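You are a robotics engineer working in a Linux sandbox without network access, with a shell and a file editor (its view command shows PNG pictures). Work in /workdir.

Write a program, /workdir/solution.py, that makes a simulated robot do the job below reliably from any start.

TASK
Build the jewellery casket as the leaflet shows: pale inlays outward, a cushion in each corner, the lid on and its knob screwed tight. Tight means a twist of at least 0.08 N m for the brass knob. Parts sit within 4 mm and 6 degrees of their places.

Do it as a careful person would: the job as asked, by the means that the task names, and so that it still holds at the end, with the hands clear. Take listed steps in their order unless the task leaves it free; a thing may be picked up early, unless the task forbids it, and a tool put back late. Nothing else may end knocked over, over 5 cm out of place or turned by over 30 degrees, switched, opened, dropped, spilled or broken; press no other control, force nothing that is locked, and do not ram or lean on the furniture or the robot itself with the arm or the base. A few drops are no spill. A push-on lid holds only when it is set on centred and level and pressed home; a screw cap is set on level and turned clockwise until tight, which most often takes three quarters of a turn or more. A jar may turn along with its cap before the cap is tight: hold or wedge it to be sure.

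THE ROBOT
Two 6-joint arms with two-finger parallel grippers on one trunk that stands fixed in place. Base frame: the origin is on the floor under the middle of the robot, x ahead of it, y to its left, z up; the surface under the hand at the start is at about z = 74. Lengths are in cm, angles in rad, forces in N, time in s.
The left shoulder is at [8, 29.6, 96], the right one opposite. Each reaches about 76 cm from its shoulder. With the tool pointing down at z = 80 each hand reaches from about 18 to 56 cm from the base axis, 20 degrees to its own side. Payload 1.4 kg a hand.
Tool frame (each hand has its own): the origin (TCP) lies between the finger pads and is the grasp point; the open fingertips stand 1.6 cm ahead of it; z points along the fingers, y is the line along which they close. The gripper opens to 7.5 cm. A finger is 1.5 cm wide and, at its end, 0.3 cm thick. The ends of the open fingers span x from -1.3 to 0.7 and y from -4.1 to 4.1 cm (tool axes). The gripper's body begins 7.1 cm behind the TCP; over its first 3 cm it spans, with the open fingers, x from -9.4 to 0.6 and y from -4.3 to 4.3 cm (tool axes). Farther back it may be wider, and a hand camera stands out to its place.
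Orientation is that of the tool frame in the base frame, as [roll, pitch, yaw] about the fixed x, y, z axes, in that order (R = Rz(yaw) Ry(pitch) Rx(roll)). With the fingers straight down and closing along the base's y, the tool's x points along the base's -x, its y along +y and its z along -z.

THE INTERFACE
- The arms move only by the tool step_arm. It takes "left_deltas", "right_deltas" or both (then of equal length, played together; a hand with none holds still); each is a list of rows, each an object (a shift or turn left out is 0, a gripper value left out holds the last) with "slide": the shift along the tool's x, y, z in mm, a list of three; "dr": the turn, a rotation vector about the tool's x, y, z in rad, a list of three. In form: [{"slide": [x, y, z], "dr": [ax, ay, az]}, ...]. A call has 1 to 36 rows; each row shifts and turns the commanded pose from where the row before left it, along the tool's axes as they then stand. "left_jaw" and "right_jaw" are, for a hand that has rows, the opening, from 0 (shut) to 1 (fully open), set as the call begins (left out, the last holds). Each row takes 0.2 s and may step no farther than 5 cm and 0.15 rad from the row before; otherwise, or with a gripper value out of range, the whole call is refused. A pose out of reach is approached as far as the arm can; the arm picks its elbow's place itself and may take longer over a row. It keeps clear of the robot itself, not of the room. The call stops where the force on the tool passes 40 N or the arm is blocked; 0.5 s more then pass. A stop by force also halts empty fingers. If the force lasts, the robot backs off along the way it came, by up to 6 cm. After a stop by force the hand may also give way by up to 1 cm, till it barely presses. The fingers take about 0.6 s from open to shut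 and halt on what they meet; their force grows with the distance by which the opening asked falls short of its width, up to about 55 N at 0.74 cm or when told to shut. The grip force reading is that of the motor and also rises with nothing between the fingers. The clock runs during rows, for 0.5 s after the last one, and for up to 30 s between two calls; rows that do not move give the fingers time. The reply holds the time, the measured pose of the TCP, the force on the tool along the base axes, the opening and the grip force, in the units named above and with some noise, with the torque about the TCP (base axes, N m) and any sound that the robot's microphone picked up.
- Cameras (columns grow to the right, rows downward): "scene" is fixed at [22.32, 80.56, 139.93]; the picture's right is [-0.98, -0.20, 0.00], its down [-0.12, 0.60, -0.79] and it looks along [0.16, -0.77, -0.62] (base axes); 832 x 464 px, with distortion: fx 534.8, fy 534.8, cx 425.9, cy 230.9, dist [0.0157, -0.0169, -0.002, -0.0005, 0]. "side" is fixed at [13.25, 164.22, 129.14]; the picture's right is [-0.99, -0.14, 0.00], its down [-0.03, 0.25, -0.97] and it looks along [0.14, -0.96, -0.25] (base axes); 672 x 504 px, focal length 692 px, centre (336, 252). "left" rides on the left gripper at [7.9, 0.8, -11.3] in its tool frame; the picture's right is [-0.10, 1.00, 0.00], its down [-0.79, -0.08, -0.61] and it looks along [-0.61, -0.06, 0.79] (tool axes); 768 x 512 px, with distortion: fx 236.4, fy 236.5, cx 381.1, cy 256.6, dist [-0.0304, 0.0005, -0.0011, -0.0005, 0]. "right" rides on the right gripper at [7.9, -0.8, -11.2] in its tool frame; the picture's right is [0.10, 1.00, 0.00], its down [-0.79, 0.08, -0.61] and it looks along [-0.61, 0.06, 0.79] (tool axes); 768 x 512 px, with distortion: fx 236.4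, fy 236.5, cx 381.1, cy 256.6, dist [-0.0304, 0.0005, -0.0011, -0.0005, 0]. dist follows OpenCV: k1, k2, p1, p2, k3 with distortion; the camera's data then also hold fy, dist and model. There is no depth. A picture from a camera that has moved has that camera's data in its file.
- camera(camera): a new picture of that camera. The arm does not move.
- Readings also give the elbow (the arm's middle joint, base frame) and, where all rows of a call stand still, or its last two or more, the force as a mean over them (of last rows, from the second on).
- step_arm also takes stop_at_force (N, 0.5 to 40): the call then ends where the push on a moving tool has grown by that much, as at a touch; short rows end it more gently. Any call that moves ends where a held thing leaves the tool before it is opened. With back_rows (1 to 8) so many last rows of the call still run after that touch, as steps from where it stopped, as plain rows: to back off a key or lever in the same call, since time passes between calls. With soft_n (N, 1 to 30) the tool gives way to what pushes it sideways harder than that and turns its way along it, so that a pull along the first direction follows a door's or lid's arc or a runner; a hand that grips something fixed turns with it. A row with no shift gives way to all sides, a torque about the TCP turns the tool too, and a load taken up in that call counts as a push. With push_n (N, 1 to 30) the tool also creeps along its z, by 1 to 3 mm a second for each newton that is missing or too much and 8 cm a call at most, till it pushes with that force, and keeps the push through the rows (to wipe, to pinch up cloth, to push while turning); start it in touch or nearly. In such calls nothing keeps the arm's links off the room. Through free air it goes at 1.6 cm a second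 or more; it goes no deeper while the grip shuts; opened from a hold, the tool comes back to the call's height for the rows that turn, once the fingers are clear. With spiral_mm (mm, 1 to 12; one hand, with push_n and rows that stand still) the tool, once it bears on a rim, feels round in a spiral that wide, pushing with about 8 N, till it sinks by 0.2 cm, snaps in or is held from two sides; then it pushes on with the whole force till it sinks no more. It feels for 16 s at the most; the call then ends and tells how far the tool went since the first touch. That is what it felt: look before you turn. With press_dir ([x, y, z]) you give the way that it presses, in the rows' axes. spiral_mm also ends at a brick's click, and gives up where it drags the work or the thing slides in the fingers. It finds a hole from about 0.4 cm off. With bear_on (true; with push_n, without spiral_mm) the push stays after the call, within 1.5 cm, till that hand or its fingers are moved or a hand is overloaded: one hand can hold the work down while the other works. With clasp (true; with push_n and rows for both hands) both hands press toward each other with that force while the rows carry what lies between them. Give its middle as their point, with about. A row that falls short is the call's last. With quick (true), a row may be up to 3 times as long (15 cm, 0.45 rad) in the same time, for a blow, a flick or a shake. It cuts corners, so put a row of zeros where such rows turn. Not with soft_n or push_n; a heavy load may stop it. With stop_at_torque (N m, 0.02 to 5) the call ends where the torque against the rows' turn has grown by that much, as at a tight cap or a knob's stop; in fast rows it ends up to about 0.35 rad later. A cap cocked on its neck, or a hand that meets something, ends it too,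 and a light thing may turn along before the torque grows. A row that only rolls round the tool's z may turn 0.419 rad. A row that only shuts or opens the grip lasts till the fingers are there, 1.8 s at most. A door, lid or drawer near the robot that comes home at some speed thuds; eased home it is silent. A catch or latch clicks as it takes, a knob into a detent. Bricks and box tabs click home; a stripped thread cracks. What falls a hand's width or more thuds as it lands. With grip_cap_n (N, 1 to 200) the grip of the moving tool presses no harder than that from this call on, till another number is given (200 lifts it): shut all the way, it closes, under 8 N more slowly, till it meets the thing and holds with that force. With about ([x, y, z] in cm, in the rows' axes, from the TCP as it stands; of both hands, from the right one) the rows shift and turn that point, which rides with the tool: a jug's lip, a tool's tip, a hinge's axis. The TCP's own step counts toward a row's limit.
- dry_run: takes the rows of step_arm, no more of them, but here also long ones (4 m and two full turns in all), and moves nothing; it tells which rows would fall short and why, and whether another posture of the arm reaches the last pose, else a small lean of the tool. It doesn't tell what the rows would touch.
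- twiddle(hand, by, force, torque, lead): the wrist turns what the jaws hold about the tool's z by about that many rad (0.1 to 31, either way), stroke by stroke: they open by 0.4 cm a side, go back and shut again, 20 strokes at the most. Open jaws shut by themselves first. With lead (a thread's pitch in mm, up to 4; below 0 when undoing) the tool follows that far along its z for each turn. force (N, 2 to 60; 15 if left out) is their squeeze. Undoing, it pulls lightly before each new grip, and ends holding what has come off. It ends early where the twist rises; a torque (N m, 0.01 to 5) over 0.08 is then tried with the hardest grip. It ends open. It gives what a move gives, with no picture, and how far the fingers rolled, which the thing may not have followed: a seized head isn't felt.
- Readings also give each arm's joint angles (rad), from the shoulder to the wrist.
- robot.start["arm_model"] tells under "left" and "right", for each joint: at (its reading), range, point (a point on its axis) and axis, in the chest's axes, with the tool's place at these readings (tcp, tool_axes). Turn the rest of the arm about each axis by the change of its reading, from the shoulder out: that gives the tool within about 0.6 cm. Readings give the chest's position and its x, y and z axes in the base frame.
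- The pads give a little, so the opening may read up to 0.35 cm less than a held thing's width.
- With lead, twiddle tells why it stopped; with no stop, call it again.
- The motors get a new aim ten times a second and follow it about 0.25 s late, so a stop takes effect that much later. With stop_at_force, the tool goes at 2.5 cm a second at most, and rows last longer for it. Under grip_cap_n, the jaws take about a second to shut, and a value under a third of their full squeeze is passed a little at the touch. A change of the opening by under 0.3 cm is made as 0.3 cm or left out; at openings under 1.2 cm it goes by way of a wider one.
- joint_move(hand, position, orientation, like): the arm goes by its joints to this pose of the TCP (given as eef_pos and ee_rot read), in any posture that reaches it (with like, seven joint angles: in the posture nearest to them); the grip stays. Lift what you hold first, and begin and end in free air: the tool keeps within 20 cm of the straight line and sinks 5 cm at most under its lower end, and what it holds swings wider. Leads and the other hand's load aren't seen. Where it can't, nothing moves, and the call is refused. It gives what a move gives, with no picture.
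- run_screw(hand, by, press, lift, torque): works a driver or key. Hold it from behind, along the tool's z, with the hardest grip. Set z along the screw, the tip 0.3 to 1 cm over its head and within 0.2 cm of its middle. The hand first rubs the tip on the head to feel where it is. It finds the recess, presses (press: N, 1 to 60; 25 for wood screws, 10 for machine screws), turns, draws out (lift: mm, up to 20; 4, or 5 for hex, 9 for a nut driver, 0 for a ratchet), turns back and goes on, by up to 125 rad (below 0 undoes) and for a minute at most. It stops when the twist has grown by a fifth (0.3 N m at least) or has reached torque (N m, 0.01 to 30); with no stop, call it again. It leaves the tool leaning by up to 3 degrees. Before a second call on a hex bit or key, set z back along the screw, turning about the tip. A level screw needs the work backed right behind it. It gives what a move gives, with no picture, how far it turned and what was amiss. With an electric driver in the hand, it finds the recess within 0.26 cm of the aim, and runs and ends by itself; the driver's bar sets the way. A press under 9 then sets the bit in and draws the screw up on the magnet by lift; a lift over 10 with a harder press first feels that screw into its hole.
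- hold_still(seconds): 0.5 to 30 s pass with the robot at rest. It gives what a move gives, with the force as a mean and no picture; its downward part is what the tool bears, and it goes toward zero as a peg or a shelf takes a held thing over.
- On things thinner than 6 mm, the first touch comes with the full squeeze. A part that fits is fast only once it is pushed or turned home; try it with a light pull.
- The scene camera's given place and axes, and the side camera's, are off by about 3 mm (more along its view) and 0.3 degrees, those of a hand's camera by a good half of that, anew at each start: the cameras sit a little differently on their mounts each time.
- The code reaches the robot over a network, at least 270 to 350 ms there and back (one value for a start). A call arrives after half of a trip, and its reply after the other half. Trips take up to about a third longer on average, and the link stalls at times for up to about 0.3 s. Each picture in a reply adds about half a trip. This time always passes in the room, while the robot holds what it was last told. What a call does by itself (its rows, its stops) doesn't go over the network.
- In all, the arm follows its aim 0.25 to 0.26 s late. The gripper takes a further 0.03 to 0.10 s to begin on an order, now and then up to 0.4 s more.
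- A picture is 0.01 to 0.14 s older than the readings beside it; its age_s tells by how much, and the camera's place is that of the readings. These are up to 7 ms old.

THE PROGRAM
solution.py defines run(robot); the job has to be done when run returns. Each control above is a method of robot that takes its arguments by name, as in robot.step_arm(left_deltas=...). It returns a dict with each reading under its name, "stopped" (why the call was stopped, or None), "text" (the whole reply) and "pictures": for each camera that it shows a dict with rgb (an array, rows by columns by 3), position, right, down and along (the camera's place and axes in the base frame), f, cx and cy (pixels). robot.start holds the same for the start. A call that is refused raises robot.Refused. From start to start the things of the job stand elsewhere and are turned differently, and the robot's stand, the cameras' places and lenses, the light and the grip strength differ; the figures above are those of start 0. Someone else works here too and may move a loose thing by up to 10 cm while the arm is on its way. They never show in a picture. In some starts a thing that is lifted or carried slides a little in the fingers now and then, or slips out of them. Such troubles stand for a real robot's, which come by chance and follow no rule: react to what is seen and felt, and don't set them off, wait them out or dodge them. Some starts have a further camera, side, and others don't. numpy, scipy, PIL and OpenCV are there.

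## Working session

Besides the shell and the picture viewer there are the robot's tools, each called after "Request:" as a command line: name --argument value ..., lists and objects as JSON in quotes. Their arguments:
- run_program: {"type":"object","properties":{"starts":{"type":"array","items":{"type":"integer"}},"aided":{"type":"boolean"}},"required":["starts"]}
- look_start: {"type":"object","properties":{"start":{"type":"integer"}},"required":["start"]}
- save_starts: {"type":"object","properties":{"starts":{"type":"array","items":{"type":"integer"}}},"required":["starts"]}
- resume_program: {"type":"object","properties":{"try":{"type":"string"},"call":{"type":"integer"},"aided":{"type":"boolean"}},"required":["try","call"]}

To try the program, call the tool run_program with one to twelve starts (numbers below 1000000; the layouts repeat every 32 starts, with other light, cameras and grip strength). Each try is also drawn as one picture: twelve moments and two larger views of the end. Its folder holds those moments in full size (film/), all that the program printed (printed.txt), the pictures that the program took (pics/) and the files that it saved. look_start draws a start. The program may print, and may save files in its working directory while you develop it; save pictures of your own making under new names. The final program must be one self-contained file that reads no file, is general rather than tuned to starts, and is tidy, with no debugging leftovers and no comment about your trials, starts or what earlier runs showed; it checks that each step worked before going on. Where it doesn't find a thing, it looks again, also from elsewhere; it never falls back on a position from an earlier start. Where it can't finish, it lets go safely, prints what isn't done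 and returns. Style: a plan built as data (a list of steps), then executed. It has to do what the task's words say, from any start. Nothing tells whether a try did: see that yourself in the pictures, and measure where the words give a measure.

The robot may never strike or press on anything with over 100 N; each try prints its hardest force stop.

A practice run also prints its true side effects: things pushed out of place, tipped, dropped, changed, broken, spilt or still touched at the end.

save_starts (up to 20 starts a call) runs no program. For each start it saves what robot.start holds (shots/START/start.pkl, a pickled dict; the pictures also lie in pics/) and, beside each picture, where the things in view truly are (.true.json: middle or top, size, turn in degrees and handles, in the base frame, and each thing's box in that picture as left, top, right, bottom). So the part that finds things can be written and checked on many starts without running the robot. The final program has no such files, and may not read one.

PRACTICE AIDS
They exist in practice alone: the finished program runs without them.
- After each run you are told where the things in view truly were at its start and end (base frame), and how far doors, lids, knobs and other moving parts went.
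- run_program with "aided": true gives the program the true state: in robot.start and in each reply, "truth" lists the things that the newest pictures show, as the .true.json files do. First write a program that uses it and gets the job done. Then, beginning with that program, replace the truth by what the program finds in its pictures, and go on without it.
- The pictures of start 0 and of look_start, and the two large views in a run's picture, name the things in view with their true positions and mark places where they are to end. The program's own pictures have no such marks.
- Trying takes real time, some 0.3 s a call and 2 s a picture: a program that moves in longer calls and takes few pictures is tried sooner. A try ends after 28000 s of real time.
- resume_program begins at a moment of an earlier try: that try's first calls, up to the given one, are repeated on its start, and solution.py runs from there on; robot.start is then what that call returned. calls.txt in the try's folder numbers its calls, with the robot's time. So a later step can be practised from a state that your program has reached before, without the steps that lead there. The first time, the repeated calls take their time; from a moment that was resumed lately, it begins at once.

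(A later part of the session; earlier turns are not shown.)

```bash
cd /workdir; cat src/find.py; cat src/devtools.py; cat dev/ws.py; cat dev/ed.py
```

```text
from itertools import islice, product
from see import *

# ---------------------------------------------------------------- finding things

STREWN = {'cushion': 4, 'knob': 1, 'post': 4}


def kit_as_laid_out(S):
    """The bench at S with the panels and dividers in their rack and the lid on its rest."""
    names = ('long panel',) * 2 + ('short panel',) * 2 + ('long divider',) + ('cross divider',) * 2
    racked = [Body(name, shape, S @ frame((RACK_X - k * RACK_PITCH, RACK_Y, MAT_Z)), True)
              for k, (name, shape) in enumerate(zip(names, RACKED))]
    return [Body('table', TABLE_TOP, S), Body('bench', BENCH, S, True), *racked, Body('lid', LID, S @ frame(LID_REST), True)]


def find_bench(view):
    """The bench frame as a fixed camera sees it, or None."""
    ground = np.c_[grid(np.arange(-26, 18, 1.5), np.arange(-42, 43, 1.5))]
    length, mat, _, _ = cast(kit_as_laid_out(np.eye(4)), 1e3 * Z, np.c_[ground, np.full(len(ground), MAT_Z - 1e3)])
    P = np.c_[ground, 1e3 + length * (MAT_Z - 1e3)]
    want = np.stack([np.select([mat == FELT, mat == TABLE], [1, -1], -0.3),
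                     np.select([mat == VELVET, mat == WALNUT], [6, -3], 0)], 1)
    maps = cv2.GaussianBlur(felt_and_velvet(view), (0, 0), 2)
    maps = np.pad(maps[1:-1, 1:-1], ((1, 1), (1, 1), (0, 0))).astype(np.float32)

    def pose(x):
        return frame((x[0], x[1], 0), rz(x[2]))

    def score(x):
        return (view.sample(view.project(apply(pose(x), P))[None], maps)[0] * want).sum()

    best = max(grid(np.arange(30, 72, 2.5), np.arange(-25, 26, 2.5), (-0.15, 0, 0.15)), key=score)
    for step in (1, 0.5, 0.2):
        best = max(best + grid(*[np.arange(-2, 3) * step * unit_ for unit_ in (1, 1, 0.04)]), key=score)
    bodies = kit_as_laid_out(pose(best))
    view.T = view.told
    share, count = align(view, [view], bodies, bodies[1:], [1, 1, 1, 0.01, 0.01, 0.01], (10, 6, 3, 2))
    S = view.told @ inv(view.T) @ pose(best)
    eye = view.told[:3, 3]
    centre = eye + (apply(S, MAT_Z * Z) - eye) * (MAT_Z - eye[2]) / (apply(S, MAT_Z * Z) - eye)[2]
    return pose((*centre[:2], heading(S))) if share > 0.45 and count > 200 else None


def ramp(x, zero, one):
    return np.clip((x - zero) / (one - zero), 0, 1)


def ground(S, P, bodies=()):
    """Height of the table, the mat or the casket's base under points; or of its lid, if that is on and among the bodies."""
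    x, y, _ = apply(inv(S), P).T
    on_mat = (x > MAT_X[0]) & (x < MAT_X[1]) & (np.abs(y) < MAT_Y)
    deck = LID_Z + LID_TOP if any(b.shape is LID and b.seat is not None for b in bodies) else FLOOR_Z
    return np.select([(np.abs(x) < 7.2) & (np.abs(y) < 9.6), on_mat], [deck, MAT_Z], TABLE_Z)


def flat_level(S, P):
    """The height at which a cushion with its middle at P lies flat; None if it may lean on an edge there."""
    inner, outer = (ground(S, P + turned([(radius, 0)])) for radius in (0.9, 2.7))
    return inner.min() if inner.min() == outer.max() else None


def clues(view, bodies):
    """At half size: how far each pixel speaks for an unknown post, cushion, knob or paper, and its known depth."""
    h, w = view.h // 2, view.w // 2
    uv = grid(np.arange(h), np.arange(w))[:, ::-1] * 2 + 0.5
    free = ~view.mask[:2 * h:2, :2 * w:2]
    depth, mat = np.zeros((h, w), np.float32), np.full((h, w), UNKNOWN)
    depth[free], hit, _, normal = cast(bodies, view.T[:3, 3], view.rays(uv[free.ravel()]))
    mat[free] = np.where(np.isin(hit, (BEECH, MAPLE)) & (normal[:, 2] < 0.5) | (hit == STEEL), WALNUT, hit)
    level = np.log(cv2.resize(view.rgb[:2 * h, :2 * w], (w, h), interpolation=cv2.INTER_AREA) + 8.)
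    if (mat == FELT).sum() < 200:
        return np.zeros((h, w, 5), np.float32)
    level -= np.median(level[mat == FELT], 0)
    red, yellow, light = level[..., 0] - level[..., 1], level[..., 1] - level[..., 2], level.mean(2)

    def near(*materials):
        return cv2.dilate(np.isin(mat, materials).astype(np.uint8), np.ones((3, 3)))

    velvet = ramp(red - yellow, 0.6, 0.9)
    dark = np.maximum(ramp(light - 1.5 * red, -0.45, -0.85), 1 - near(TABLE, BEECH, MAPLE, PAPER, UNKNOWN))
    brass = ramp(yellow - 0.8 * red + 0.15 * np.minimum(light + 0.3, 0), 0.03, 0.2) * ramp(red, 0.05, 0.15)
    walnut = ramp(red, 0.1, 0.22) * ramp(red + yellow, 0.1, 0.25) * (1 - velvet) * dark
    walnut *= 1 - brass * ramp(light, -0.8, -0.4)
    paper = ramp(yellow + red, 0.2, 0.08) * ramp(red, 0.05, 0.1) * ramp(light, -0.6, -0.3)
    # Walnut may gleam, so what is darker than the table or the paper behind it is no sign against a post.
    bare = np.maximum(ramp(light, 0.05, 0.4), 1 - near(TABLE, PAPER))
    maps = [match * (1 - near(material)) * (1 - 0.3 * near(PAPER, UNKNOWN)) - (1 - match) * doubt for match, material, doubt
            in ((walnut, WALNUT, bare), (velvet, VELVET, 1), (brass, BRASS, 0.4), (paper, UNKNOWN, 1))]
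    return np.dstack([*maps, depth]).astype(np.float32)


def support(sights, P, kind):
    """From -1 to 1: how well the views agree that the points are filled by that kind of thing."""
    flat, total, weight = P.reshape(-1, 3), 0, 0.8
    for view, maps in sights:
        C = apply(inv(view.T), flat)
        u, v = np.round((view.pixels(C).T - 0.5) / 2).astype(int)
        inside = (u >= 0) & (v >= 0) & (u < maps.shape[1]) & (v < maps.shape[0]) & (np.abs(C[:, 0]) < 2 * C[:, 2])
        found = maps[v * inside, u * inside]
        seen = inside & (found[:, -1] > C[:, 2] - 0.3)
        total, weight = total + found[:, kind] * seen, weight + seen * np.maximum(np.abs(found[:, kind]), 0.3)
    return (total / weight).reshape(P.shape[:-1])


def find_leaflet(S, views, bodies):
    """The leaflet, where its lower part shows as paper against the table."""
    sights = [(view, clues(view, bodies)) for view in views]
    sheet = grid((0,), np.arange(-20, 21, 2.), (0.4, 1, 2, 4, 7, 10))

    def pose(x):
        return S @ frame((x[0], x[1], TABLE_Z), rz(x[2]) @ ry(LEAFLET_LEAN))

    def best_of(options):
        return options[support(sights, np.array([apply(pose(x), points) for x in options]), 3).dot(weight).argmax()]

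    around = np.vstack([grid((0,), (-23, -22, 22, 23), (0.4, 1, 2, 4, 7, 10)),
                        grid((-1, -2), np.arange(-20, 21, 2.), (0,)) @ ry(LEAFLET_LEAN)])
    points, weight = np.vstack([sheet, around]), np.r_[np.ones(len(sheet)), -np.ones(len(around))]
    best = best_of(grid(np.arange(13, 28, 1.), np.arange(-21, 22, 3.), np.arange(-0.4, 0.41, 0.05)))
    for step in (1, 0.4):
        best = best_of(best + grid(*[np.arange(-3, 4) * step * scale for scale in (0.6, 1.2, 0.03)]))
    return Body('leaflet', LEAFLET, pose(best))


def candidates(S, sights, bodies, name):
    """Yields the likeliest poses of unknown things of that name, each with a score."""
    cell, heights = 0.3, np.arange(0.8, 6, 0.7)
    table = next(b.T for b in bodies if b.name == 'table')
    area = grid((TABLE_EDGE - 1, 24), (-48, 48), (0,))
    lo, hi = np.sort(np.vstack([area, apply(inv(S) @ table, area)]), 0)[[0, -1]]
    xs, ys = np.arange(max(lo[0], 16.6 - S[0, 3]), hi[0], cell), np.arange(lo[1], hi[1], cell)
    P = apply(S, grid(xs, ys, (0,)))
    P[:, 2] = ground(S, P, bodies)
    P, layers = P.reshape(len(xs), len(ys), 3), {}

    def filled(points, least=-1):
        """For each place on the ground, the mean support at these points about it."""
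        total = 0
        for x, y, z in points:
            k = np.abs(heights - z).argmin()
            if k not in layers:
                layer = support(sights, P + heights[k] * Z, ('post', 'cushion', 'knob').index(name))
                for leaflet in (b for b in bodies if b.name == 'leaflet'):
                    behind, along, _ = np.moveaxis(apply(inv(leaflet.T), P + heights[k] * Z), -1, 0)
                    layer[(behind > -0.5) & (np.abs(along) < 21)] = -0.3
                layers[k] = np.pad(cv2.blur(layer.astype(np.float32), (3, 3)), 16)
            i, j = 16 + round(x / cell), 16 + round(y / cell)
            total = total + layers[k][i:i + len(xs), j:j + len(ys)].clip(least)
        return total / len(points)

    if name == 'post':
        poses = [np.eye(4)] + [frame(z * Z, rz(yaw) @ ry(tilt * DEG)) @ frame(-3.3 * Z)
                               for z, tilt in ((POST_HALF, 90), (1.9, 90), (2.5, 60))
                               for yaw in np.arange(12 if tilt == 90 else 24) * np.pi / 12]
        core, around = grid((0,), (0,), (1.5, 2.5, 3.5, 4.5, 5.5)), grid((0,), (-1.9, 1.9), (1.5, 3.5, 5.5))
        scores = [np.minimum(filled(apply(T, core[:3])), filled(apply(T, core[2:]))) - 0.1 * (T[2, 3] > 1 or T[2, 2] > 0.1)
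                  - filled(np.vstack([apply(T, around), apply(T, around @ rz(np.pi / 2))[3:]]), 0) for T in poses]
        scores[0] += 0.2
    else:
        inner, outer, levels = (1.5, 3.6, (0.8, 2.2)) if name == 'cushion' else (0.8, 2.4, (1.5, 2.2))
        poses = [np.eye(4)]
        scores = [filled(turned([(r, z) for r in (inner / 2, inner) for z in levels])[::5])
                  - filled(turned([(outer, z) for z in levels])[::4], 0)]
    borne = (apply(inv(table), P)[..., 0] > TABLE_EDGE + 0.3) | (P[..., 2] > TABLE_Z)
    scores = np.array([cv2.GaussianBlur(score, (0, 0), 1) for score in scores]) * borne
    # The shadow of the platform looks like a thing that lies along it.
    scores[1:, P[..., 0] < 18.5] = 0
    while scores.max() > 0.05:
        k, i, j = np.unravel_index(scores.argmax(), scores.shape)
        yield frame(P[i, j], S[:3, :3]) @ poses[k], scores.max()
        reach = {'post': 3.4 if k else 2, 'cushion': 3.8, 'knob': 2.5}[name]
        scores[:, np.linalg.norm(P - P[i, j], axis=2) < reach] = 0


def overlaps(body, others):
    """Whether the core of a body would lie inside, right against or under any of the others."""
    bounds = body.shape.bounds
    core = apply(body.T, bounds.mean(0) + grid(*[(-0.3, 0, 0.3)] * 3) * np.maximum(bounds[1] - bounds[0], 2.4))
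    inside = any((b.shape.material(apply(inv(b.T), core)) != AIR).mean() > 0.2 for b in others)
    sky = body.middle() + 100 * Z
    return inside or (cast(others, sky, core[core[:, 2] > body.middle()[2] - 0.01] - sky)[0] < 1).mean() > 0.2


def grounded(S, body, bodies):
    """Whether a body reaches down to the ground."""
    P = apply(body.T, body.shape.P)
    return (P[:, 2] - ground(S, P, bodies)).min() < 0.9


def upright(T):
    return T[2, 2] > 0.9


def fallen(body):
    return body.name in ('post', 'knob') and not upright(body.T)


def lying(shape, place, yaw, lift=0., roll=0.):
    """The pose of a post or the knob that lies with its middle over a place on the ground, its top end lifted so far."""
    half, tall = shape.P[:, 0].max(), shape.bounds[1, 2]
    return frame(place + (half + 2.1 * lift) * Z, rz(yaw) @ ry(np.pi / 2 - lift) @ rz(roll)) @ frame(-tall / 2 * Z)


def resting_poses(S, body, bodies, closely=False):
    """The ways that a thing which was only roughly found may lie; a toppled knob is told only if seen closely."""
    T, middle = body.T, body.middle()
    places = [np.r_[middle[:2], level] for level in np.unique(ground(S, middle + turned([(1.2, 0)]), bodies))]
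    if body.name == 'post' and fallen(body):
        yaws = np.arctan2(T[1, 2], T[0, 2]) + grid((0, np.pi), (-0.1, 0, 0.1)).sum(1)
        lifts = (0, 0.15, 0.35, 0.6) if apply(inv(S), middle)[0] > MAT_X[1] else (0,)
        return [T] + [lying(POST, *way) for way in product(places, yaws, lifts) if way[2] < 0.2 or np.cos(way[1]) > 0.5]
    if body.name == 'knob':
        toppled = [lying(KNOB, place, yaw * DEG) for place in places for yaw in range(0, 360, 10) if closely]
        return [frame(place) for place in places] + toppled
    if body.name == 'post':
        return [frame(place, T[:3, :3] @ rz(a)) for place in places for a in np.arange(4) * np.pi / 8]
    rim = apply(T, turned([(3.2, 0)]))
    fall = ((ground(S, rim).mean() - ground(S, rim))[:, None] * (rim - T[:3, 3])).sum(0)
    leans = [T]
    if fall.any():
        leans.append(frame(np.r_[T[:2, 3], 74.8], expm(0.4 * unit(np.cross(Z, fall))) @ T[:3, :3]))
    return [lean @ frame(R=rz(a)) for lean in leans for a in np.arange(5) * np.pi / 10]


def turn_by_grooves(post, views, bodies, evidence):
    """Turns a post about its axis by quarters till its grooves are where the views have uneven faces.

    The evidence from earlier views is a vector toward the grooved faces; the post keeps the sum in its own frame.
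    """
    across, others = (-0.66, 0.66, -0.24, 0, 0.24), [b for b in bodies if b is not post]
    patches = [(grid((-POST_HALF,), across, np.arange(2, 5.8, 0.6)), -X), (grid((-0.74, -0.66), across, (POST_TALL,)), Z)]
    turns = [post.T @ frame(R=rz(k * np.pi / 2)) for k in range(4)]
    for T, view, (patch, normal) in product(turns, views, patches):
        P, eye = apply(T, patch), view.T[:3, 3]
        facing = unit(eye - P.mean(0)) @ T[:3, :3] @ normal
        if facing > 0.2 and view.shows(P).all() and (cast(others, eye, P - eye)[0] > 1).all():
            uv, rim = view.project(P), np.abs(patch[:, 1]) > 0.5
            tones = tone(view.sample(uv[None])[0])
            middle = [tones[patch[:, 1] == a].mean(0) - tones[rim].mean(0) for a in across[2:]]
            size = np.linalg.norm(uv[patch[:, 1] == across[0]] - uv[patch[:, 1] == across[1]], axis=1).mean()
            uneven = ramp(np.linalg.norm(middle, axis=1).mean(), 0.02, 0.25) - 0.25
            evidence = evidence - ramp(size, 3, 15) * facing * uneven * T[:3, 0]
    post.T = min(turns, key=lambda T: evidence @ T[:3, :2] @ (1, 1))
    post.grooves = (evidence @ post.T[:3, :3]).clip(-1, 0) * (1, 1, 0)


def onto_button(cushion, view, bodies, reach=1.0):
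    """Shifts a cushion in the plane of its top till its brass button is where a view has it; tells whether it has."""
    top = grid(*[np.arange(-reach, reach + 0.01, 0.05)] * 2, (CUSHION_TALL + 0.14,))
    rings = turned([(0.08, 0), (0.17, 0), (0.62, 0)])[::5]
    P, eye = apply(cushion.T, top), view.T[:3, 3]
    top = top[view.shows(P) & (cast([b for b in bodies if b is not cushion], eye, P - eye)[0] > 1)]
    if not len(top):
        return False
    colours = np.log(view.sample(view.project(apply(cushion.T, top[:, None] + rings))) + 8)
    pallor = colours[..., 1] - colours[..., 0]
    contrast = pallor[:, :16].mean(1) - np.sort(pallor[:, 16:], 1)[:, -2]
    weight = (contrast - 0.6 * contrast.max()).clip(0) * (np.linalg.norm(top - top[contrast.argmax()], axis=1) < 0.4)
    note('button', contrast.max(), 10 * top[contrast.argmax(), :2])  # dev
    if contrast.max() > 0.25:
        cushion.T = cushion.T @ frame(weight @ top * (1, 1, 0) / weight.sum())
    return contrast.max() > 0.25


def scatter(span, step=0.15):
    return grid(*[np.arange(-span, span + 0.01, step)] * 2, (0,))


def stand_on_ground(S, body, views, bodies, sigma):
    """Finds whether a thing that stands near the edge of the mat is on it or beside it."""
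    T, fits = body.T, []
    if set(ground(S, T[:3, 3] + turned([(1.5, 0)]))) == {TABLE_Z, MAT_Z}:
        for level in TABLE_Z, MAT_Z:
            best_fit(body, views, bodies, [frame((*T[:2, 3], level), T[:3, :3])], scatter(1.35), sigma)
            borne = level in ground(S, body.T[:3, 3] + turned([(0.15, 0)]))
            fits.append((borne, agreement(body, views, bodies)[0][0], body.T))
        note('levels', [(f[0], round(f[1]), apply(inv(S), f[2][:3, 3])) for f in fits])  # dev
        body.T = max(fits, key=lambda fit: fit[:2])[2]


def on_the_ground(T, shift=0.4, turn=0.3):
    """How far a thing at T may be off that can only have slid and turned on the ground."""
    return np.kron(np.eye(2), T[:3, :3].T) * (shift, shift, 0.025, 0.004, 0.004, turn)


def refine(S, body, views, bodies, starts=None, span=0.3):
    """Fits a strewn thing to the views, from the best of some poses and of shifts within a span."""
    views = [view for view in views if view.shows(apply(body.T, grid(*body.shape.bounds.T))).any()]
    sigma = [0.5, 0.5, 0.3, 0.2, 0.2, 0.3] if body.name == 'cushion' else on_the_ground
    if body.name == 'post' and fallen(body) and all(view.sure for view in views):
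        sigma = [0.3, 0.3, 0.5, 0.12, 0.12, 0.05]
    evidence = body.T[:3, :3] @ body.grooves
    best_fit(body, views, bodies, starts or [body.T], scatter(span), sigma, 5)
    if body.name != 'cushion' and upright(body.T):
        stand_on_ground(S, body, views, bodies, sigma)
    if body.name == 'post':
        turn_by_grooves(body, views, bodies, evidence)
        align(body, views, bodies, [body], sigma, (2,))
    if body.name == 'cushion':
        level = flat_level(S, body.middle())
        if level:
            flat = [frame((*body.middle()[:2], level), rz(heading(body.T) + turn)) for turn in (-0.3, 0, 0.3)]
            best_fit(body, views, bodies, flat, scatter(0.9), [0.3, 0.3, 0.01, 0.003, 0.003, 0.3], 2)
    body.merit = merit(body, views, bodies)


def find_loose(S, views, bodies, name, shape, count):
    """Up to so many things of that name that the views show and that are not among the bodies yet."""
    sights, found = [(view, clues(view, bodies)) for view in views], []
    for T, score in islice(candidates(S, sights, bodies, name), 2 * count + 7):
        body = Body(name, shape, T)
        if score < 0.1 or len(found) >= count and score + 0.8 < found[count - 1][0]:
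            break
        known = bodies + [b for _, b in found]
        refine(S, body, views, known + [body], resting_poses(S, body, known), 1.35)
        note('candidate', name, score, body.merit, body.grooves, apply(inv(S), body.middle()), body.T[2, 2], grounded(S, body, known), overlaps(body, known))  # dev
        if body.merit > 0.04 and grounded(S, body, known) and not overlaps(body, known):
            found = sorted(found + [(score + 2.5 * body.merit, body)], key=lambda f: -f[0])
    return [body for _, body in found[:count]]
"""Development only: logging. Lines that end in '# dev' are stripped by build.py."""
import numpy as np, pickle, time, zlib
np.set_printoptions(precision=2,suppress=True,linewidth=200)
MM=np.array([10,10,10,57.3,57.3,57.3])
NOTES=[]; STATE=dict(calls=0,shots=0,quiet=False)
def note(*a,**k):
    if 'view' in k:
        v=k.pop('view'); k['T']=v.T.copy(); k['mask']=zlib.compress(np.packbits(v.mask).tobytes()); k['shot']=STATE['shots']; v.call=STATE['calls']
    if 'body' in k:
        b=k.pop('body'); k['name']=b.name; k['pose']=b.T.copy(); k['of_shot']=STATE['shots']
    NOTES.append((STATE['calls'],a,k))
    if not STATE['quiet']:
        with open('notes.txt','a') as f: print(f"[{STATE['calls']}]",*[round(float(x),3) if isinstance(x,(float,np.floating)) else x for x in a],file=f)
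class Spy:
    def __init__(s,robot): s._r=robot; s.start=robot.start; s.Refused=robot.Refused; s.log=[]
    def __getattr__(s,n):
        if n.startswith('__'): raise AttributeError(n)
        f=getattr(s._r,n)
        def g(**k):
            STATE['calls']+=1; STATE['shots']+=n=='camera'; r=f(**k); s.log.append((n,k,{a:b for a,b in r.items() if a!='pictures'}))
            t=[l for l in r['text'].split('\n') if not l.startswith(('stops so far','time_s','left_','right_','chest','left joints','right joints'))]
            if n not in('camera','dry_run') and t or 'short' in r['text']: note('TEXT',t)
            return r
        return g
    def save(s): pickle.dump(dict(log=s.log,start=s.start,notes=NOTES),open('log.pkl','wb'))
class _P(pickle.Pickler):
    def persistent_id(s,o):
        if isinstance(o,Spy): return 'robot'
        if type(o).__name__=='Shape':
            import kit; return [n for n,v in vars(kit).items() if v is o][0]
        if type(o).__name__=='View': return 'view'
def checkpoint(job,label=''):
    note('CHECKPOINT',label)
    if label==STATE.get('stop'): job.world=None; job.busy=[]; raise RuntimeError('dev stop')
    with open(f"ck{STATE['calls']:04d}.pkl",'wb') as f: _P(f).dump(job.__dict__)
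def restore(job,robot):
    import kit,json
    if robot.start['time_s']<1: return False
    conf=json.load(open('/workdir/resume.json')); path=conf['file']; STATE['stop']=conf.get('stop')
    class U(pickle.Unpickler):
        def persistent_load(s,n): return robot if n=='robot' else None if n=='view' else getattr(kit,n)
    job.__dict__.update(U(open(path,'rb')).load()); STATE['calls']=int(path[-8:-4])
    for b in job.world.bodies: b.__dict__.setdefault('stops',[])
    return True
from data import *
from work import *
import time
for run in sys.argv[1:]:
  d=f'/workdir/runs/{run}'
  N=pickle.load(open(d+'/log.pkl','rb'))['notes']; cks=sorted(int(f[-8:-4]) for f in glob.glob(d+'/ck*.pkl')); seen={}
  for c,k in [(c,k) for c,a,k in N if a[0]=='held' and k['name']=='post']:
    ck=max(x for x in cks if x<=c); seen[ck]=seen.get(ck,0)+1
    if seen[ck] not in ((1,3,4) if run[:3]=='040' else (1,3)): continue
    V=load_run(run,lambda x:c-2<=x<=c)['views'][-2:]
    J=load_ck(f'{d}/ck{ck:04d}.pkl'); W=J['world']
    mv=[a for cc,a,kk in N if a[0]=='move' and cc<=c][-1]
    if not W.loose('post'): continue
    b=min(W.loose('post'),key=lambda b:np.linalg.norm(b.middle()-mv[2])); b.T=T0=k['pose']
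    tool=V[0].T@inv(J['hands'][V[0].what[1]=='right'].mount); m0=merit(b,V,W.bodies); s0=agreement(b,V,W.bodies)[0][0]
    st=[T0@frame(R=rz(a*DEG)) for a in range(-24,25,4)]
    m=best_fit(b,V,W.bodies,st,scatter(0.75)[:,[0,2,1]]@tool[:3,:3].T,[.08,.08,.08,.01,.01,.03]); s1=agreement(b,V,W.bodies)[0][0]
    x=twist(np.eye(4),inv(T0)@b.T)*MM
    if s1-s0>6 or run[:3]=='040': print(run[-4:],c,'skew',round(mv[5]),'merit %.2f -> %.2f  score %.0f -> %.0f'%(m0,m,s0,s1),x.round(1))
  print(run,'checked',len(seen))
def sub(f,a,b,n=1):
    f='/workdir/src/'+f+'.py'; s=open(f).read(); assert s.count(a)>=1,(f,a); assert n==0 or s.count(a)==1,(f,a,'many'); open(f,'w').write(s.replace(a,b))
def span(f,a,b,new):
    f='/workdir/src/'+f+'.py'; s=open(f).read(); i=s.index(a); j=s.index(b,i) if b else len(s); open(f,'w').write(s[:i]+new+s[j:])
```

```bash
cd /workdir; grep -n "TROUBLE\|GIVEUP\|CRASH\|DONE\|move \|CHECKPOINT" runs/039_start5016/notes.txt | sed -n 1,45p | cut -c1-190; echo; grep -n "TROUBLE\|GIVEUP\|CRASH\|DONE\|move \|CHECKPOINT" runs/040_start5016/notes.txt | head -30 | cut -c1-190
```

```text
41:[32] CHECKPOINT post
46:[32] move right [25.23 -1.01 78.21] [46.13  1.41 75.45] True 0.0 tool [  0.   -15.    90.05]
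98:[95] CHECKPOINT post
102:[95] move left [18.53 -0.69 77.1 ] [46.12 17.41 75.45] True -24.0 tool [ 0.   15.   90.05]
112:[104] TROUBLE the left arm was stopped: out of reach
115:[107] CHECKPOINT post
119:[107] move left [29.29 23.8  78.23] [46.12 17.41 75.45] True 0.0 tool [ 0.    5.   90.05]
166:[151] CHECKPOINT post
169:[151] move right [ 26.43 -13.51  78.2 ] [34.93  1.4  75.45] True 0.0 tool [ 0.    0.   90.05]
218:[197] CHECKPOINT post
220:[197] move right [18.55 -0.74 77.12] [34.92 17.4  75.45] True -24.0 tool [   0.     15.   -179.95]
228:[202] TROUBLE the post is not where it was seen
230:[204] CHECKPOINT post
254:[233] move right [18.56 -0.74 77.11] [34.92 17.4  75.45] True -24.0 tool [   0.     15.   -179.95]
262:[241] TROUBLE the right arm would not be let there
264:[243] CHECKPOINT post
266:[243] move right [18.54 -0.71 77.11] [34.92 17.4  75.45] True -24.0 tool [   0.     30.   -179.95]
270:[246] TROUBLE the right arm would not be let there
272:[248] CHECKPOINT post
274:[248] move left [18.54 -0.71 77.11] [25.03 -4.1  75.1 ] False -24.0 tool [  0.    15.   -44.95]
279:[253] TROUBLE the left arm would not be let there
281:[254] CHECKPOINT post
283:[254] move left [18.54 -0.71 77.11] [ 32.05 -19.1   75.1 ] False -24.0 tool [ 0.   30.   45.05]
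287:[257] TROUBLE the left arm would not be let there
289:[258] CHECKPOINT post
291:[258] CHECKPOINT mat
340:[315] CHECKPOINT post
342:[315] move right [18.54 -0.71 77.12] [37.02 17.37 75.45] True -24.0 tool [  0.    15.   178.82]
350:[323] TROUBLE the right arm would not be let there
352:[325] CHECKPOINT post
354:[325] move right [18.53 -0.74 77.12] [37.02 17.37 75.45] True -24.0 tool [  0.    30.   178.82]
361:[331] TROUBLE the right arm would not be let there
363:[333] CHECKPOINT post
365:[333] move left [18.53 -0.74 77.12] [26.18 -4.42 75.1 ] False -24.0 tool [ 0.   15.   43.82]
370:[338] TROUBLE the left arm would not be let there
372:[339] CHECKPOINT post
374:[339] move left [18.53 -0.74 77.12] [ 33.56 -10.07  75.1 ] False -24.0 tool [-0.   30.   43.82]
378:[342] TROUBLE the left arm would not be let there
380:[343] CHECKPOINT post
402:[371] TROUBLE no post is found that a hand can bring to its place
404:[372] CHECKPOINT post
406:[372] move right [18.54 -0.68 77.12] [37.02 17.37 75.45] True -24.0 tool [  0.    15.   178.82]
414:[380] TROUBLE the right arm would not be let there
416:[382] CHECKPOINT post
418:[382] move right [18.53 -0.74 77.12] [37.02 17.37 75.45] True -24.0 tool [  0.    30.   178.82]

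1:[315] CHECKPOINT post
3:[315] move right [18.54 -0.71 77.12] [37.02 17.37 75.45] True -24.0 tool [  0.    15.   178.82]
15:[328] TROUBLE the right arm was stopped: out of reach
18:[331] CHECKPOINT post
20:[331] move right [18.55 -0.73 77.12] [37.02 17.37 75.45] True -24.0 tool [  0.    15.   178.82]
149:[627] TROUBLE (again) the post does not go in
253:[977] TROUBLE the post does not go in
266:[1008] CHECKPOINT post
268:[1008] move right [ 26.   -13.85  78.22] [37.02 17.37 75.45] True 0.0 tool [  0.    20.   178.82]
274:[1012] TROUBLE the post is not where it was seen
276:[1013] CHECKPOINT post
306:[1042] move right [ 25.11 -11.37  76.02] [ 33.85 -23.28  75.99] False 0.0 tool [  0.    -5.   118.82]
313:[1049] TROUBLE the post lies otherwise than it seemed
315:[1050] CHECKPOINT post
317:[1050] move right [ 25.22 -11.56  76.12] [ 33.96 -17.87  75.99] False 0.0 tool [ 0.    5.   58.82]
326:[1058] TROUBLE the post lies otherwise than it seemed
328:[1060] CHECKPOINT post
330:[1060] move right [ 25.11 -11.48  76.18] [ 33.96 -17.87  75.99] False 0.0 tool [ 0.    5.   58.82]
339:[1068] TROUBLE the post lies otherwise than it seemed
341:[1070] CHECKPOINT post
343:[1070] move right [ 24.95 -11.4   76.5 ] [ 33.96 -17.87  75.99] False 0.0 tool [ 0.    5.   58.82]
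373:[1117] TROUBLE the post has its grooves elsewhere than it seemed
375:[1118] CHECKPOINT post
377:[1118] move right [ 32.34 -20.54  75.99] [37.02 17.37 75.45] True 0.0 tool [  0.    45.   178.82]
496:[1428] TROUBLE (again) the post does not go in
601:[1832] TROUBLE the post does not go in
616:[1865] CHECKPOINT post
618:[1865] move left [ 25.99 -13.91  78.23] [37.02 17.37 75.45] True 0.0 tool [  0.     0.   -91.18]
634:[1880] TROUBLE the fingers did not close on the post
636:[1882] CHECKPOINT post
```

```bash
cd /workdir; cat src/see.py | sed -n 95,300p
```

```text
def outline(view, skins):
    """Evenly spread points and directions along the outline that convex skins have in a view."""
    points, directions = [], []
    hulls = [P[cv2.convexHull(view.project(P).astype(np.float32), returnPoints=False)[:, 0]] for P in skins]
    for P in hulls:
        D = np.roll(P, -1, 0) - P
        ends = np.r_[0, np.cumsum(np.linalg.norm(D, axis=1))]
        at = np.interp(np.arange(0.1, ends[-1], 0.3 / len(skins)), ends, np.arange(len(ends)))
        i = at.astype(int)
        rim = P[i] + (at - i)[:, None] * D[i]
        others = [view.project(other).astype(np.float32) for other in hulls if other is not P]
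        free = [all(cv2.pointPolygonTest(other, uv, False) < 0 for other in others) for uv in view.project(rim).tolist()]
        points.append(rim[free])
        directions.append(unit(D[i])[free])
    return np.vstack(points), np.vstack(directions)


def visible_edges(view, bodies, wanted, room=2.0):
    """Edge points of the wanted bodies that show a clean step, with their normals and that step."""
    rounded = bool(wanted[0].shape.skins)
    if rounded:
        P, D = outline(view, [apply(wanted[0].T, skin) for skin in wanted[0].shape.skins])
        bodies = [b for b in bodies if b is not wanted[0]]
    else:
        P = np.vstack([apply(b.T, b.shape.P) for b in wanted])
        D = np.vstack([b.shape.D @ b.T[:3, :3].T for b in wanted])
    eye = view.T[:3, 3]
    i = np.flatnonzero(view.shows(P))
    rays = P[i] - eye
    i = i[cast(bodies, eye, rays)[0] > 1 - (0.3 if rounded else 0.03) / np.linalg.norm(rays, axis=1)]
    uv = view.project(P[i])
    normal = unit(view.project(P[i] + 0.01 * D[i]) - uv)[:, ::-1] * (1, -1)
    if wanted[0].shape is KNOB:
        return P[i], normal, np.tile((-0.4, 0.), (len(i), 1))
    probes = uv[:, None] + np.array([-room, -0.25, 0.25, room])[:, None] * normal[:, None]
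    _, mat, _, N = cast(bodies, eye, view.rays(probes.reshape(-1, 2)))
    mat, N = mat.reshape(-1, 4), N.reshape(-1, 4, 3)
    if rounded:
        mat[:, :2], N[:, :2] = wanted[0].shape.mat[0], 0.5 * Z
    even = ((mat[:, ::2] == mat[:, 1::2]) & (np.abs(N[:, ::2] - N[:, 1::2]).sum(2) < 0.3)).all(1)
    shade = tone(COLOURS[mat[:, 1:3]] * (0.55 + 0.45 * N[:, 1:3, 2:].clip(-0.5, 1)))
    step = shade[:, 1] - shade[:, 0]
    ok = even & (np.linalg.norm(step, axis=1) > 0.2) & ((mat != UNKNOWN).all(1) | (not wanted[0].firm))
    return P[i][ok], normal[ok], step[ok]


def finger_edges(view):
    """Edge points of both open fingers, with their normals and steps, for a view posed in the tool frame."""
    sides = list(zip(FINGER_OUTLINE, FINGER_OUTLINE[1:], (12, 4, 2, 8, 7)))
    P = np.vstack([np.linspace(a, b, n + 2)[1:-1] for a, b, n in sides])
    D = np.vstack([np.tile(unit(b - a), (n, 1)) for a, b, n in sides])
    P, D = np.vstack([P, P * (1, -1, 1)]), np.vstack([D, D * (-1, 1, -1)])
    return P, unit(view.project(P + 0.01 * D) - view.project(P))[:, ::-1] * (1, -1), np.tile((0.6, 0.), (len(P), 1))


def find_edges(view, P, normal, step, reach):
    """Searches along each normal for the expected step; gives its pixel and a weight."""
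    def profile(at, offsets):
        line = at[:, None] + offsets[:, None] * normal[:, None]
        return sum(view.sample(line + a * normal[:, None, ::-1] * (-1, 1)) for a in (-1.2, 0, 1.2)) / 3

    if not len(P):
        return np.zeros((0, 2)), np.zeros(0)
    pitch, k = (0.5, 3) if reach < 9 else (1.0, 2)
    n = round(reach / pitch) + k + 1
    offsets, at = np.arange(-n, n + 1) * pitch, view.project(P)
    tones = tone(profile(at, offsets))
    rise, e = tones[:, 2 * k:] - tones[:, :-2 * k], unit(step)[:, None]
    score = (rise * e).sum(2) - 0.4 * np.abs(rise[..., 0] * e[..., 1] - rise[..., 1] * e[..., 0])
    offsets, peak = offsets[k:-k], np.zeros(score.shape, bool)
    peak[:, 1:-1] = (score[:, 1:-1] >= score[:, :-2]) & (score[:, 1:-1] > score[:, 2:])
    worth = np.minimum(score / np.linalg.norm(step, axis=1)[:, None], 1) * np.exp(-0.5 * (offsets / reach) ** 2)
    worth = np.where(peak & (score > 0.12), worth, 0)
    at, worth = at + offsets[worth.argmax(1), None] * normal, worth.max(1)
    near = np.arange(-5, 6) * 0.5
    for _ in range(2 if reach < 9 else 0):
        c = profile(at, near)
        w = np.maximum((np.diff(c, axis=1) * (c[:, 8] - c[:, 2])[:, None]).sum(2), 0) ** 2 * np.hanning(12)[1:-1]
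        at = at + ((w * (near[1:] - 0.25)).sum(1) / (w.sum(1) + 1e-9))[:, None] * normal
    return at, np.where(worth > 0.2, np.minimum(1.5 * worth, 1), 0)


def tones_across(view, body, P, normal, shifts):
    """For each shift of a body's edge points, the tones at two pixels on either side of each."""
    line = view.project(P + shifts[:, None])[:, :, None] + np.array([-2, -1, 1, 2])[:, None] * normal[:, None]
    image = view.yellowness if body.shape is KNOB else view.colours
    return tone(view.sample(line.reshape(len(shifts), -1, 2), image)).reshape(len(shifts), -1, 4, 2)


def align_brass(knob, views, bodies, root, prior):
    """Shifts the knob till its outline best parts yellow from less yellow; root weighs its way from the prior."""
    for step in (0.1, 0.03):
        shifts = grid(*[np.arange(-4, 5) * step] * 3)
        total = -0.3 * ((apply(inv(prior), knob.T[:3, 3] + shifts) @ root[:, :3].T) ** 2).sum(1)
        for view in views:
            P, normal, _ = visible_edges(view, bodies, [knob])
            if len(P):
                level = tones_across(view, knob, P, normal, shifts)[..., 0]
                total += (level @ (0.5, 0.5, -0.5, -0.5)).clip(-0.3, 0.45).sum(1)
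        knob.T = shifted(knob.T, shifts[total.argmax()])


def align(thing, views, bodies, wanted, sigma, reaches):
    """Moves thing (a view, or the one wanted body) till the wanted edges lie on those in the views.

    sigma is how far it may move along and about its own axes: six numbers, a root of their covariance,
    or a function that gives either for a pose. Gives the share of edge points that match, and how many do.
    """
    prior = thing.T
    sigma = sigma(prior) if callable(sigma) else sigma
    root = np.linalg.inv(np.diag(sigma) if np.ndim(sigma) == 1 else sigma)
    if wanted[0].shape is KNOB:
        return align_brass(thing, views, bodies, root, prior)
    return align_edges(thing, views, lambda view: visible_edges(view, bodies, wanted), root, reaches, prior)


def align_edges(thing, views, edges, root, reaches, prior):
    """Does the work of align, given a function that tells the edges that a view should show."""
    def misses(T):
        out = []
        for view, (P, normal, at) in zip(views, found):
            to_camera = inv(T) if thing is view else inv(view.T) @ T @ inv(start)
            out.append(((view.pixels(apply(to_camera, P)) - at) * normal).sum(1))
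        return np.concatenate(out)

    for reach in reaches:
        start, found, weight = thing.T, [], []
        for view in views:
            P, normal, step = edges(view)
            at, w = find_edges(view, P, normal, step, reach)
            found.append((P, normal, at))
            weight.append(w)
        weight = np.concatenate([[], *weight])
        if weight.sum() < 4:
            return 0., 0
        for scale in (reach / 2, reach / 3, reach / 5, max(reach / 8, 0.4)):
            r = misses(thing.T)
            J = np.stack([(misses(moved(thing.T, 1e-4 * d)) - r) / 1e-4 for d in np.eye(6)], 1)
            w = weight / (1 + (r / scale) ** 2) ** 2 / max(scale, 0.7) ** 2
            off = twist(np.eye(4), inv(prior) @ thing.T)
            thing.T = moved(thing.T, -np.linalg.solve(J.T @ (J * w[:, None]) + root.T @ root,
                                                      J.T @ (w * r) + root.T @ root @ off))
    matched = (np.abs(misses(thing.T)) < 1) & (weight > 0)
    return matched.mean(), matched.sum()


def agreement(body, views, bodies, shifts=np.zeros((1, 3))):
    """For each shift, how many more of a body's edge points the views bear out than not; and how many they show."""
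    total, count = np.zeros(len(shifts)), 0
    for view in views:
        P, normal, step = visible_edges(view, bodies, [body], 1.5)
        if len(P):
            tones = tones_across(view, body, P, normal, shifts)
            rise = ((tones[:, :, 2:] - tones[:, :, :2]) * unit(step)[:, None]).sum(3).max(2)
            total += (np.clip(rise / (0.6 * np.linalg.norm(step, axis=1).clip(0, 0.6)), -0.3, 1) - 0.45).sum(1)
            count += len(P)
    return total, count


def merit(body, views, bodies):
    """About 0.3 for a body that is where the views show it, and below zero for one that is not."""
    score, count = agreement(body, views, bodies)
    return score[0] / (count + 20)


def best_fit(body, views, bodies, starts, shifts, sigma, tries=3):
    """Fits a body from the most promising of some poses, each tried with all the shifts; gives its merit."""
    tried, fits = [], []
    for body.T in starts:
        scores, _ = agreement(body, views, bodies, shifts)
        tried.append((scores.max(), shifted(body.T, shifts[scores.argmax()])))
    for _, body.T in sorted(tried, key=lambda fit: -fit[0])[:tries]:
        align(body, views, bodies, [body], sigma, (5, 3, 2))
        fits.append((agreement(body, views, bodies)[0], body.T))
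    body.T = max(fits, key=lambda fit: fit[0])[1]
    return merit(body, views, bodies)


def felt_and_velvet(view):
    """How green and how red each pixel is, each from 0 to 1."""
    r, g, b = np.moveaxis(np.log(cv2.GaussianBlur(view.colours, (0, 0), 1.2) + 6), -1, 0)
    return np.dstack([np.minimum(g - r + 0.03, g - b - 0.05) / 0.08, (r - 2 * g + b - 0.5) / 0.2]).clip(0, 1)


def aim_roughly(view, bodies, span=0.14):
    """Turns the camera till felt and velvet lie where the picture has them."""
    uv = grid(np.arange(4, view.w, 9), np.arange(4, view.h, 9))
    rays = view.rays(uv[~view.mask[uv[:, 1], uv[:, 0]]].astype(float))
    length, mat, _, _ = cast(bodies, view.T[:3, 3], rays)
    known = (mat != UNKNOWN) & (length < 90)
    if known.sum() < 50:
        return
    P = (view.T[:3, 3] + length[:, None] * rays)[known]
    want = np.stack([np.where(mat[known] == FELT, 1, -1), np.where(mat[known] == VELVET, 2, -1)], 1)
    maps = np.dstack([cv2.GaussianBlur(felt_and_velvet(view), (0, 0), 3), np.ones((view.h, view.w))])
    maps[view.mask] = 0
    maps = np.pad(maps[1:-1, 1:-1], ((1, 1), (1, 1), (0, 0))).astype(np.float32)

    def score(T):
        m = view.sample(view.pixels(apply(inv(T), P))[None], maps)[0]
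        return ((2 * m[:, :2] - m[:, 2:]) * want).sum() / max(m[:, 2].sum(), 0.7 * len(P))

    for step, n in ((span / 3, 3), (span / 7, 1), (span / 14, 1)):
        turns = grid(*[np.arange(-n, n + 1) * step] * 3)
        view.T = max((moved(view.T, np.r_[0, 0, 0, turn]) for turn in turns), key=score)
```

```bash
cd /workdir; grep -n "TROUBLE\|GIVEUP\|CRASH\|DONE\|move \|CHECKPOINT" runs/039_start5016/notes.txt | sed -n 45,75p | cut -c1-190; echo; awk -F'[][]' '$2>=372 && $2<=520' runs/039_start5016/notes.txt | grep -v "follow\|look \|scene\|TEXT" | sed -n 1,70p | cut -c1-200
```

```text
418:[382] move right [18.53 -0.74 77.12] [37.02 17.37 75.45] True -24.0 tool [  0.    30.   178.82]
422:[385] TROUBLE the right arm would not be let there
424:[387] CHECKPOINT post
426:[387] move left [18.53 -0.74 77.12] [26.18 -4.42 75.1 ] False -24.0 tool [ 0.   15.   43.82]
431:[393] TROUBLE the left arm was stopped: out of reach
434:[396] CHECKPOINT post
436:[396] move left [18.53 -0.74 77.12] [26.18 -4.42 75.1 ] False -24.0 tool [ 0.   15.   43.82]
446:[405] TROUBLE the left arm would not be let there
448:[407] CHECKPOINT post
450:[407] move left [18.55 -0.73 77.12] [ 33.56 -10.07  75.1 ] False -24.0 tool [-0.   30.   43.82]
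457:[413] TROUBLE the left arm would not be let there
459:[415] CHECKPOINT post
481:[444] TROUBLE no post is found that a hand can bring to its place
483:[445] CHECKPOINT post
485:[445] move right [18.53 -0.76 77.11] [37.02 17.37 75.45] True -24.0 tool [  0.    15.   178.82]
547:[516] CHECKPOINT long panel
550:[516] move left [47.06 33.66 77.6 ] [48.06  9.14 76.7 ] True 0.0 tool [-0.   10.   88.82]
604:[561] CHECKPOINT long panel
606:[561] move left [51.36 33.58 77.6 ] [36.86  9.37 76.7 ] True 0.0 tool [  0.     0.   -91.18]
659:[608] CHECKPOINT short panel
662:[608] move left [38.46 33.84 77.6 ] [42.62 17.25 76.7 ] True 0.0 tool [ 0.    0.   -1.18]
727:[670] CHECKPOINT short panel
729:[670] move left [42.76 33.75 77.6 ] [42.3   1.26 76.7 ] True 0.0 tool [  0.   -10.    -1.18]
783:[716] CHECKPOINT long divider
785:[716] move left [34.16 33.93 76.8 ] [42.46  9.25 76.7 ] True 0.0 tool [  0.     0.   -91.18]
840:[761] CHECKPOINT cross divider
843:[761] move left [25.57 34.11 76.8 ] [42.51 11.85 76.7 ] True 0.0 tool [ 0.    0.   -1.18]
900:[819] CHECKPOINT cross divider
902:[819] move left [29.86 34.02 76.8 ] [42.41  6.65 76.7 ] True 0.0 tool [  0.   -10.    -1.18]
959:[875] CHECKPOINT cushion
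964:[875] move right [ 22.77 -26.65  76.49] [26.18 -4.42 75.1 ] False 0.0 tool [  0.     0.   -46.18]

[372] CHECKPOINT post
[372] choose post 0 0 [[16.91]]
[372] move right [18.54 -0.68 77.12] [37.02 17.37 75.45] True -24.0 tool [  0.    15.   178.82]
[375] rebase [-1.91 -1.9   0.47  0.6  -1.21  1.  ]
[376] jaw 4.138 200 -> 4.09 0.1
[379] inspect post True 0.116 [-1. -1.  0.] 79 [-0.1  -0.62 -0.   -0.03 -0.02  1.71]
[380] TROUBLE the right arm would not be let there
[382] CHECKPOINT post
[382] choose post 0 0 [[19.88]]
[382] move right [18.53 -0.74 77.12] [37.02 17.37 75.45] True -24.0 tool [  0.    30.   178.82]
[383] rebase [ 0.54  1.24 -0.49  0.51  0.71  0.67]
[384] jaw 4.138 200 -> 4.09 0.1
[385] TROUBLE the right arm would not be let there
[387] CHECKPOINT post
[387] choose post 0 0 [[inf]]
[387] move left [18.53 -0.74 77.12] [26.18 -4.42 75.1 ] False -24.0 tool [ 0.   15.   43.82]
[390] rebase [ 0.45 -1.26  3.07 -1.04 -1.08 -0.89]
[391] jaw 4.138 200 -> 4.09 0.1
[393] TROUBLE the left arm was stopped: out of reach
[396] rebase [ 1.61  0.2  -0.3   0.05 -0.09  1.7 ]
[396] CHECKPOINT post
[396] choose post 0 0 [[inf]]
[396] move left [18.53 -0.74 77.12] [26.18 -4.42 75.1 ] False -24.0 tool [ 0.   15.   43.82]
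[397] rebase [ 1.04 -0.32  0.47 -0.62 -0.17  0.3 ]
[398] jaw 4.138 200 -> 4.09 0.1
[401] inspect post True 0.091 [-1. -1.  0.] 62 [ 0.2   0.18 -0.01  0.01 -0.01  0.06]
[404] inspect post True 0.027 [-1. -1.  0.] 52 [ 0.19 -0.11 -0.01 -0.01 -0.    0.63]
[405] TROUBLE the left arm would not be let there
[407] CHECKPOINT post
[407] choose post 0 0 [[inf]]
[407] move left [18.55 -0.73 77.12] [ 33.56 -10.07  75.1 ] False -24.0 tool [-0.   30.   43.82]
[408] rebase [-0.1  -1.72 -1.78 -1.69 -0.56 -0.22]
[409] jaw 4.138 200 -> 4.09 0.1
[412] inspect post True 0.102 [-1. -1.  0.] 56 [ 0.26 -0.43 -0.    0.02 -0.01 -0.58]
[413] TROUBLE the left arm would not be let there
[415] CHECKPOINT post
[415] choose post 0 0 [[inf]]
[444] candidate post 0.532 0.374 [-0.86 -0.3  -0.  ] [-23.72 -10.5   77.11] 1.0 True False
[444] TROUBLE no post is found that a hand can bring to its place
[445] CHECKPOINT post
[445] choose post 0 0 [[18.01]]
[445] move right [18.53 -0.76 77.11] [37.02 17.37 75.45] True -24.0 tool [  0.    15.   178.82]
[448] rebase [ 2.   -2.93  4.09 -1.33 -1.09 -0.02]
[449] jaw 4.138 200 -> 4.09 0.0
[452] inspect post True 0.123 [-1. -1.  0.] 87 [-0.08  0.26 -0.01 -0.01 -0.01 -0.92]
[455] inspect post True 0.036 [-1. -1.  0.] 79 [ 0.34  0.03 -0.   -0.01 -0.   -0.72]
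[460] nudged 4.0 2.2 1.5 0.4 hover 4.016
[462] jaw 0 200 -> 1.69 49.3
[468] held 0.322 [ 0.5   0.34  2.08 -0.2  -0.2   0.15]
[473] held 0.098 [ 0.7   0.05  0.18  0.   -0.01 -0.01]
[473] insert post lean 0.0 q [ 1.18  1.07  0.55  1.36 -0.24 -1.87]
[476] held 0.103 [ 0.13  0.16  0.03 -0.05 -0.24  0.03]
[483] nudged 3.4 1.0 ^ 1.4 0.8 0.7 2.1 0.3 hover 4.606
[485] landed wish [-0.03  0.02 -0.07] seen [-0.92  0.79 -3.21  1.8   0.35 -0.15] read [-0.69  0.06 -3.55]
[487] sink -0.45 0.828 [ 5.1 13.3  3.1]
[488] pushed 0.703
[488] sunk 0 8.267 [-1.01 -1.24  8.27 -0.45 -0.14  0.07]
[492] held 0.105 [ 0.15  0.09 -0.   -0.04 -0.12  0.02]
[499] nudged 1.8 0.4 3.0 3.2 1.5 1.1 1.0 0.3 hover 10.825
[501] landed wish [-0.03  0.02 -0.07] seen [-0.75 -0.51 -3.63  0.63  0.88 -0.37] read [-0.73 -0.14 -4.11]
[502] sink -0.45 0.578 [ 4.6 10.7  1.5]
[503] pushed 0.0
[503] sunk 1 5.523 [-1.27 -1.6   5.52 -0.13  0.26  0.27]
[505] jaw 2.6 200 -> 2.58 0.1
[509] left post 0.102 [-0.19 -0.49  0.02  0.    0.    0.34]
[509] grooves [-1. -1. -0.] 0.0
[512] slipped right [0.78 0.96 1.41]
[515] pressed post 0.9 1.257 [4.1  1.44] [5.7 4.8 9.6] pitch 30.0
[516] CHECKPOINT long panel
[516] choose long panel 0 1 [[1.63 1.59]
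```

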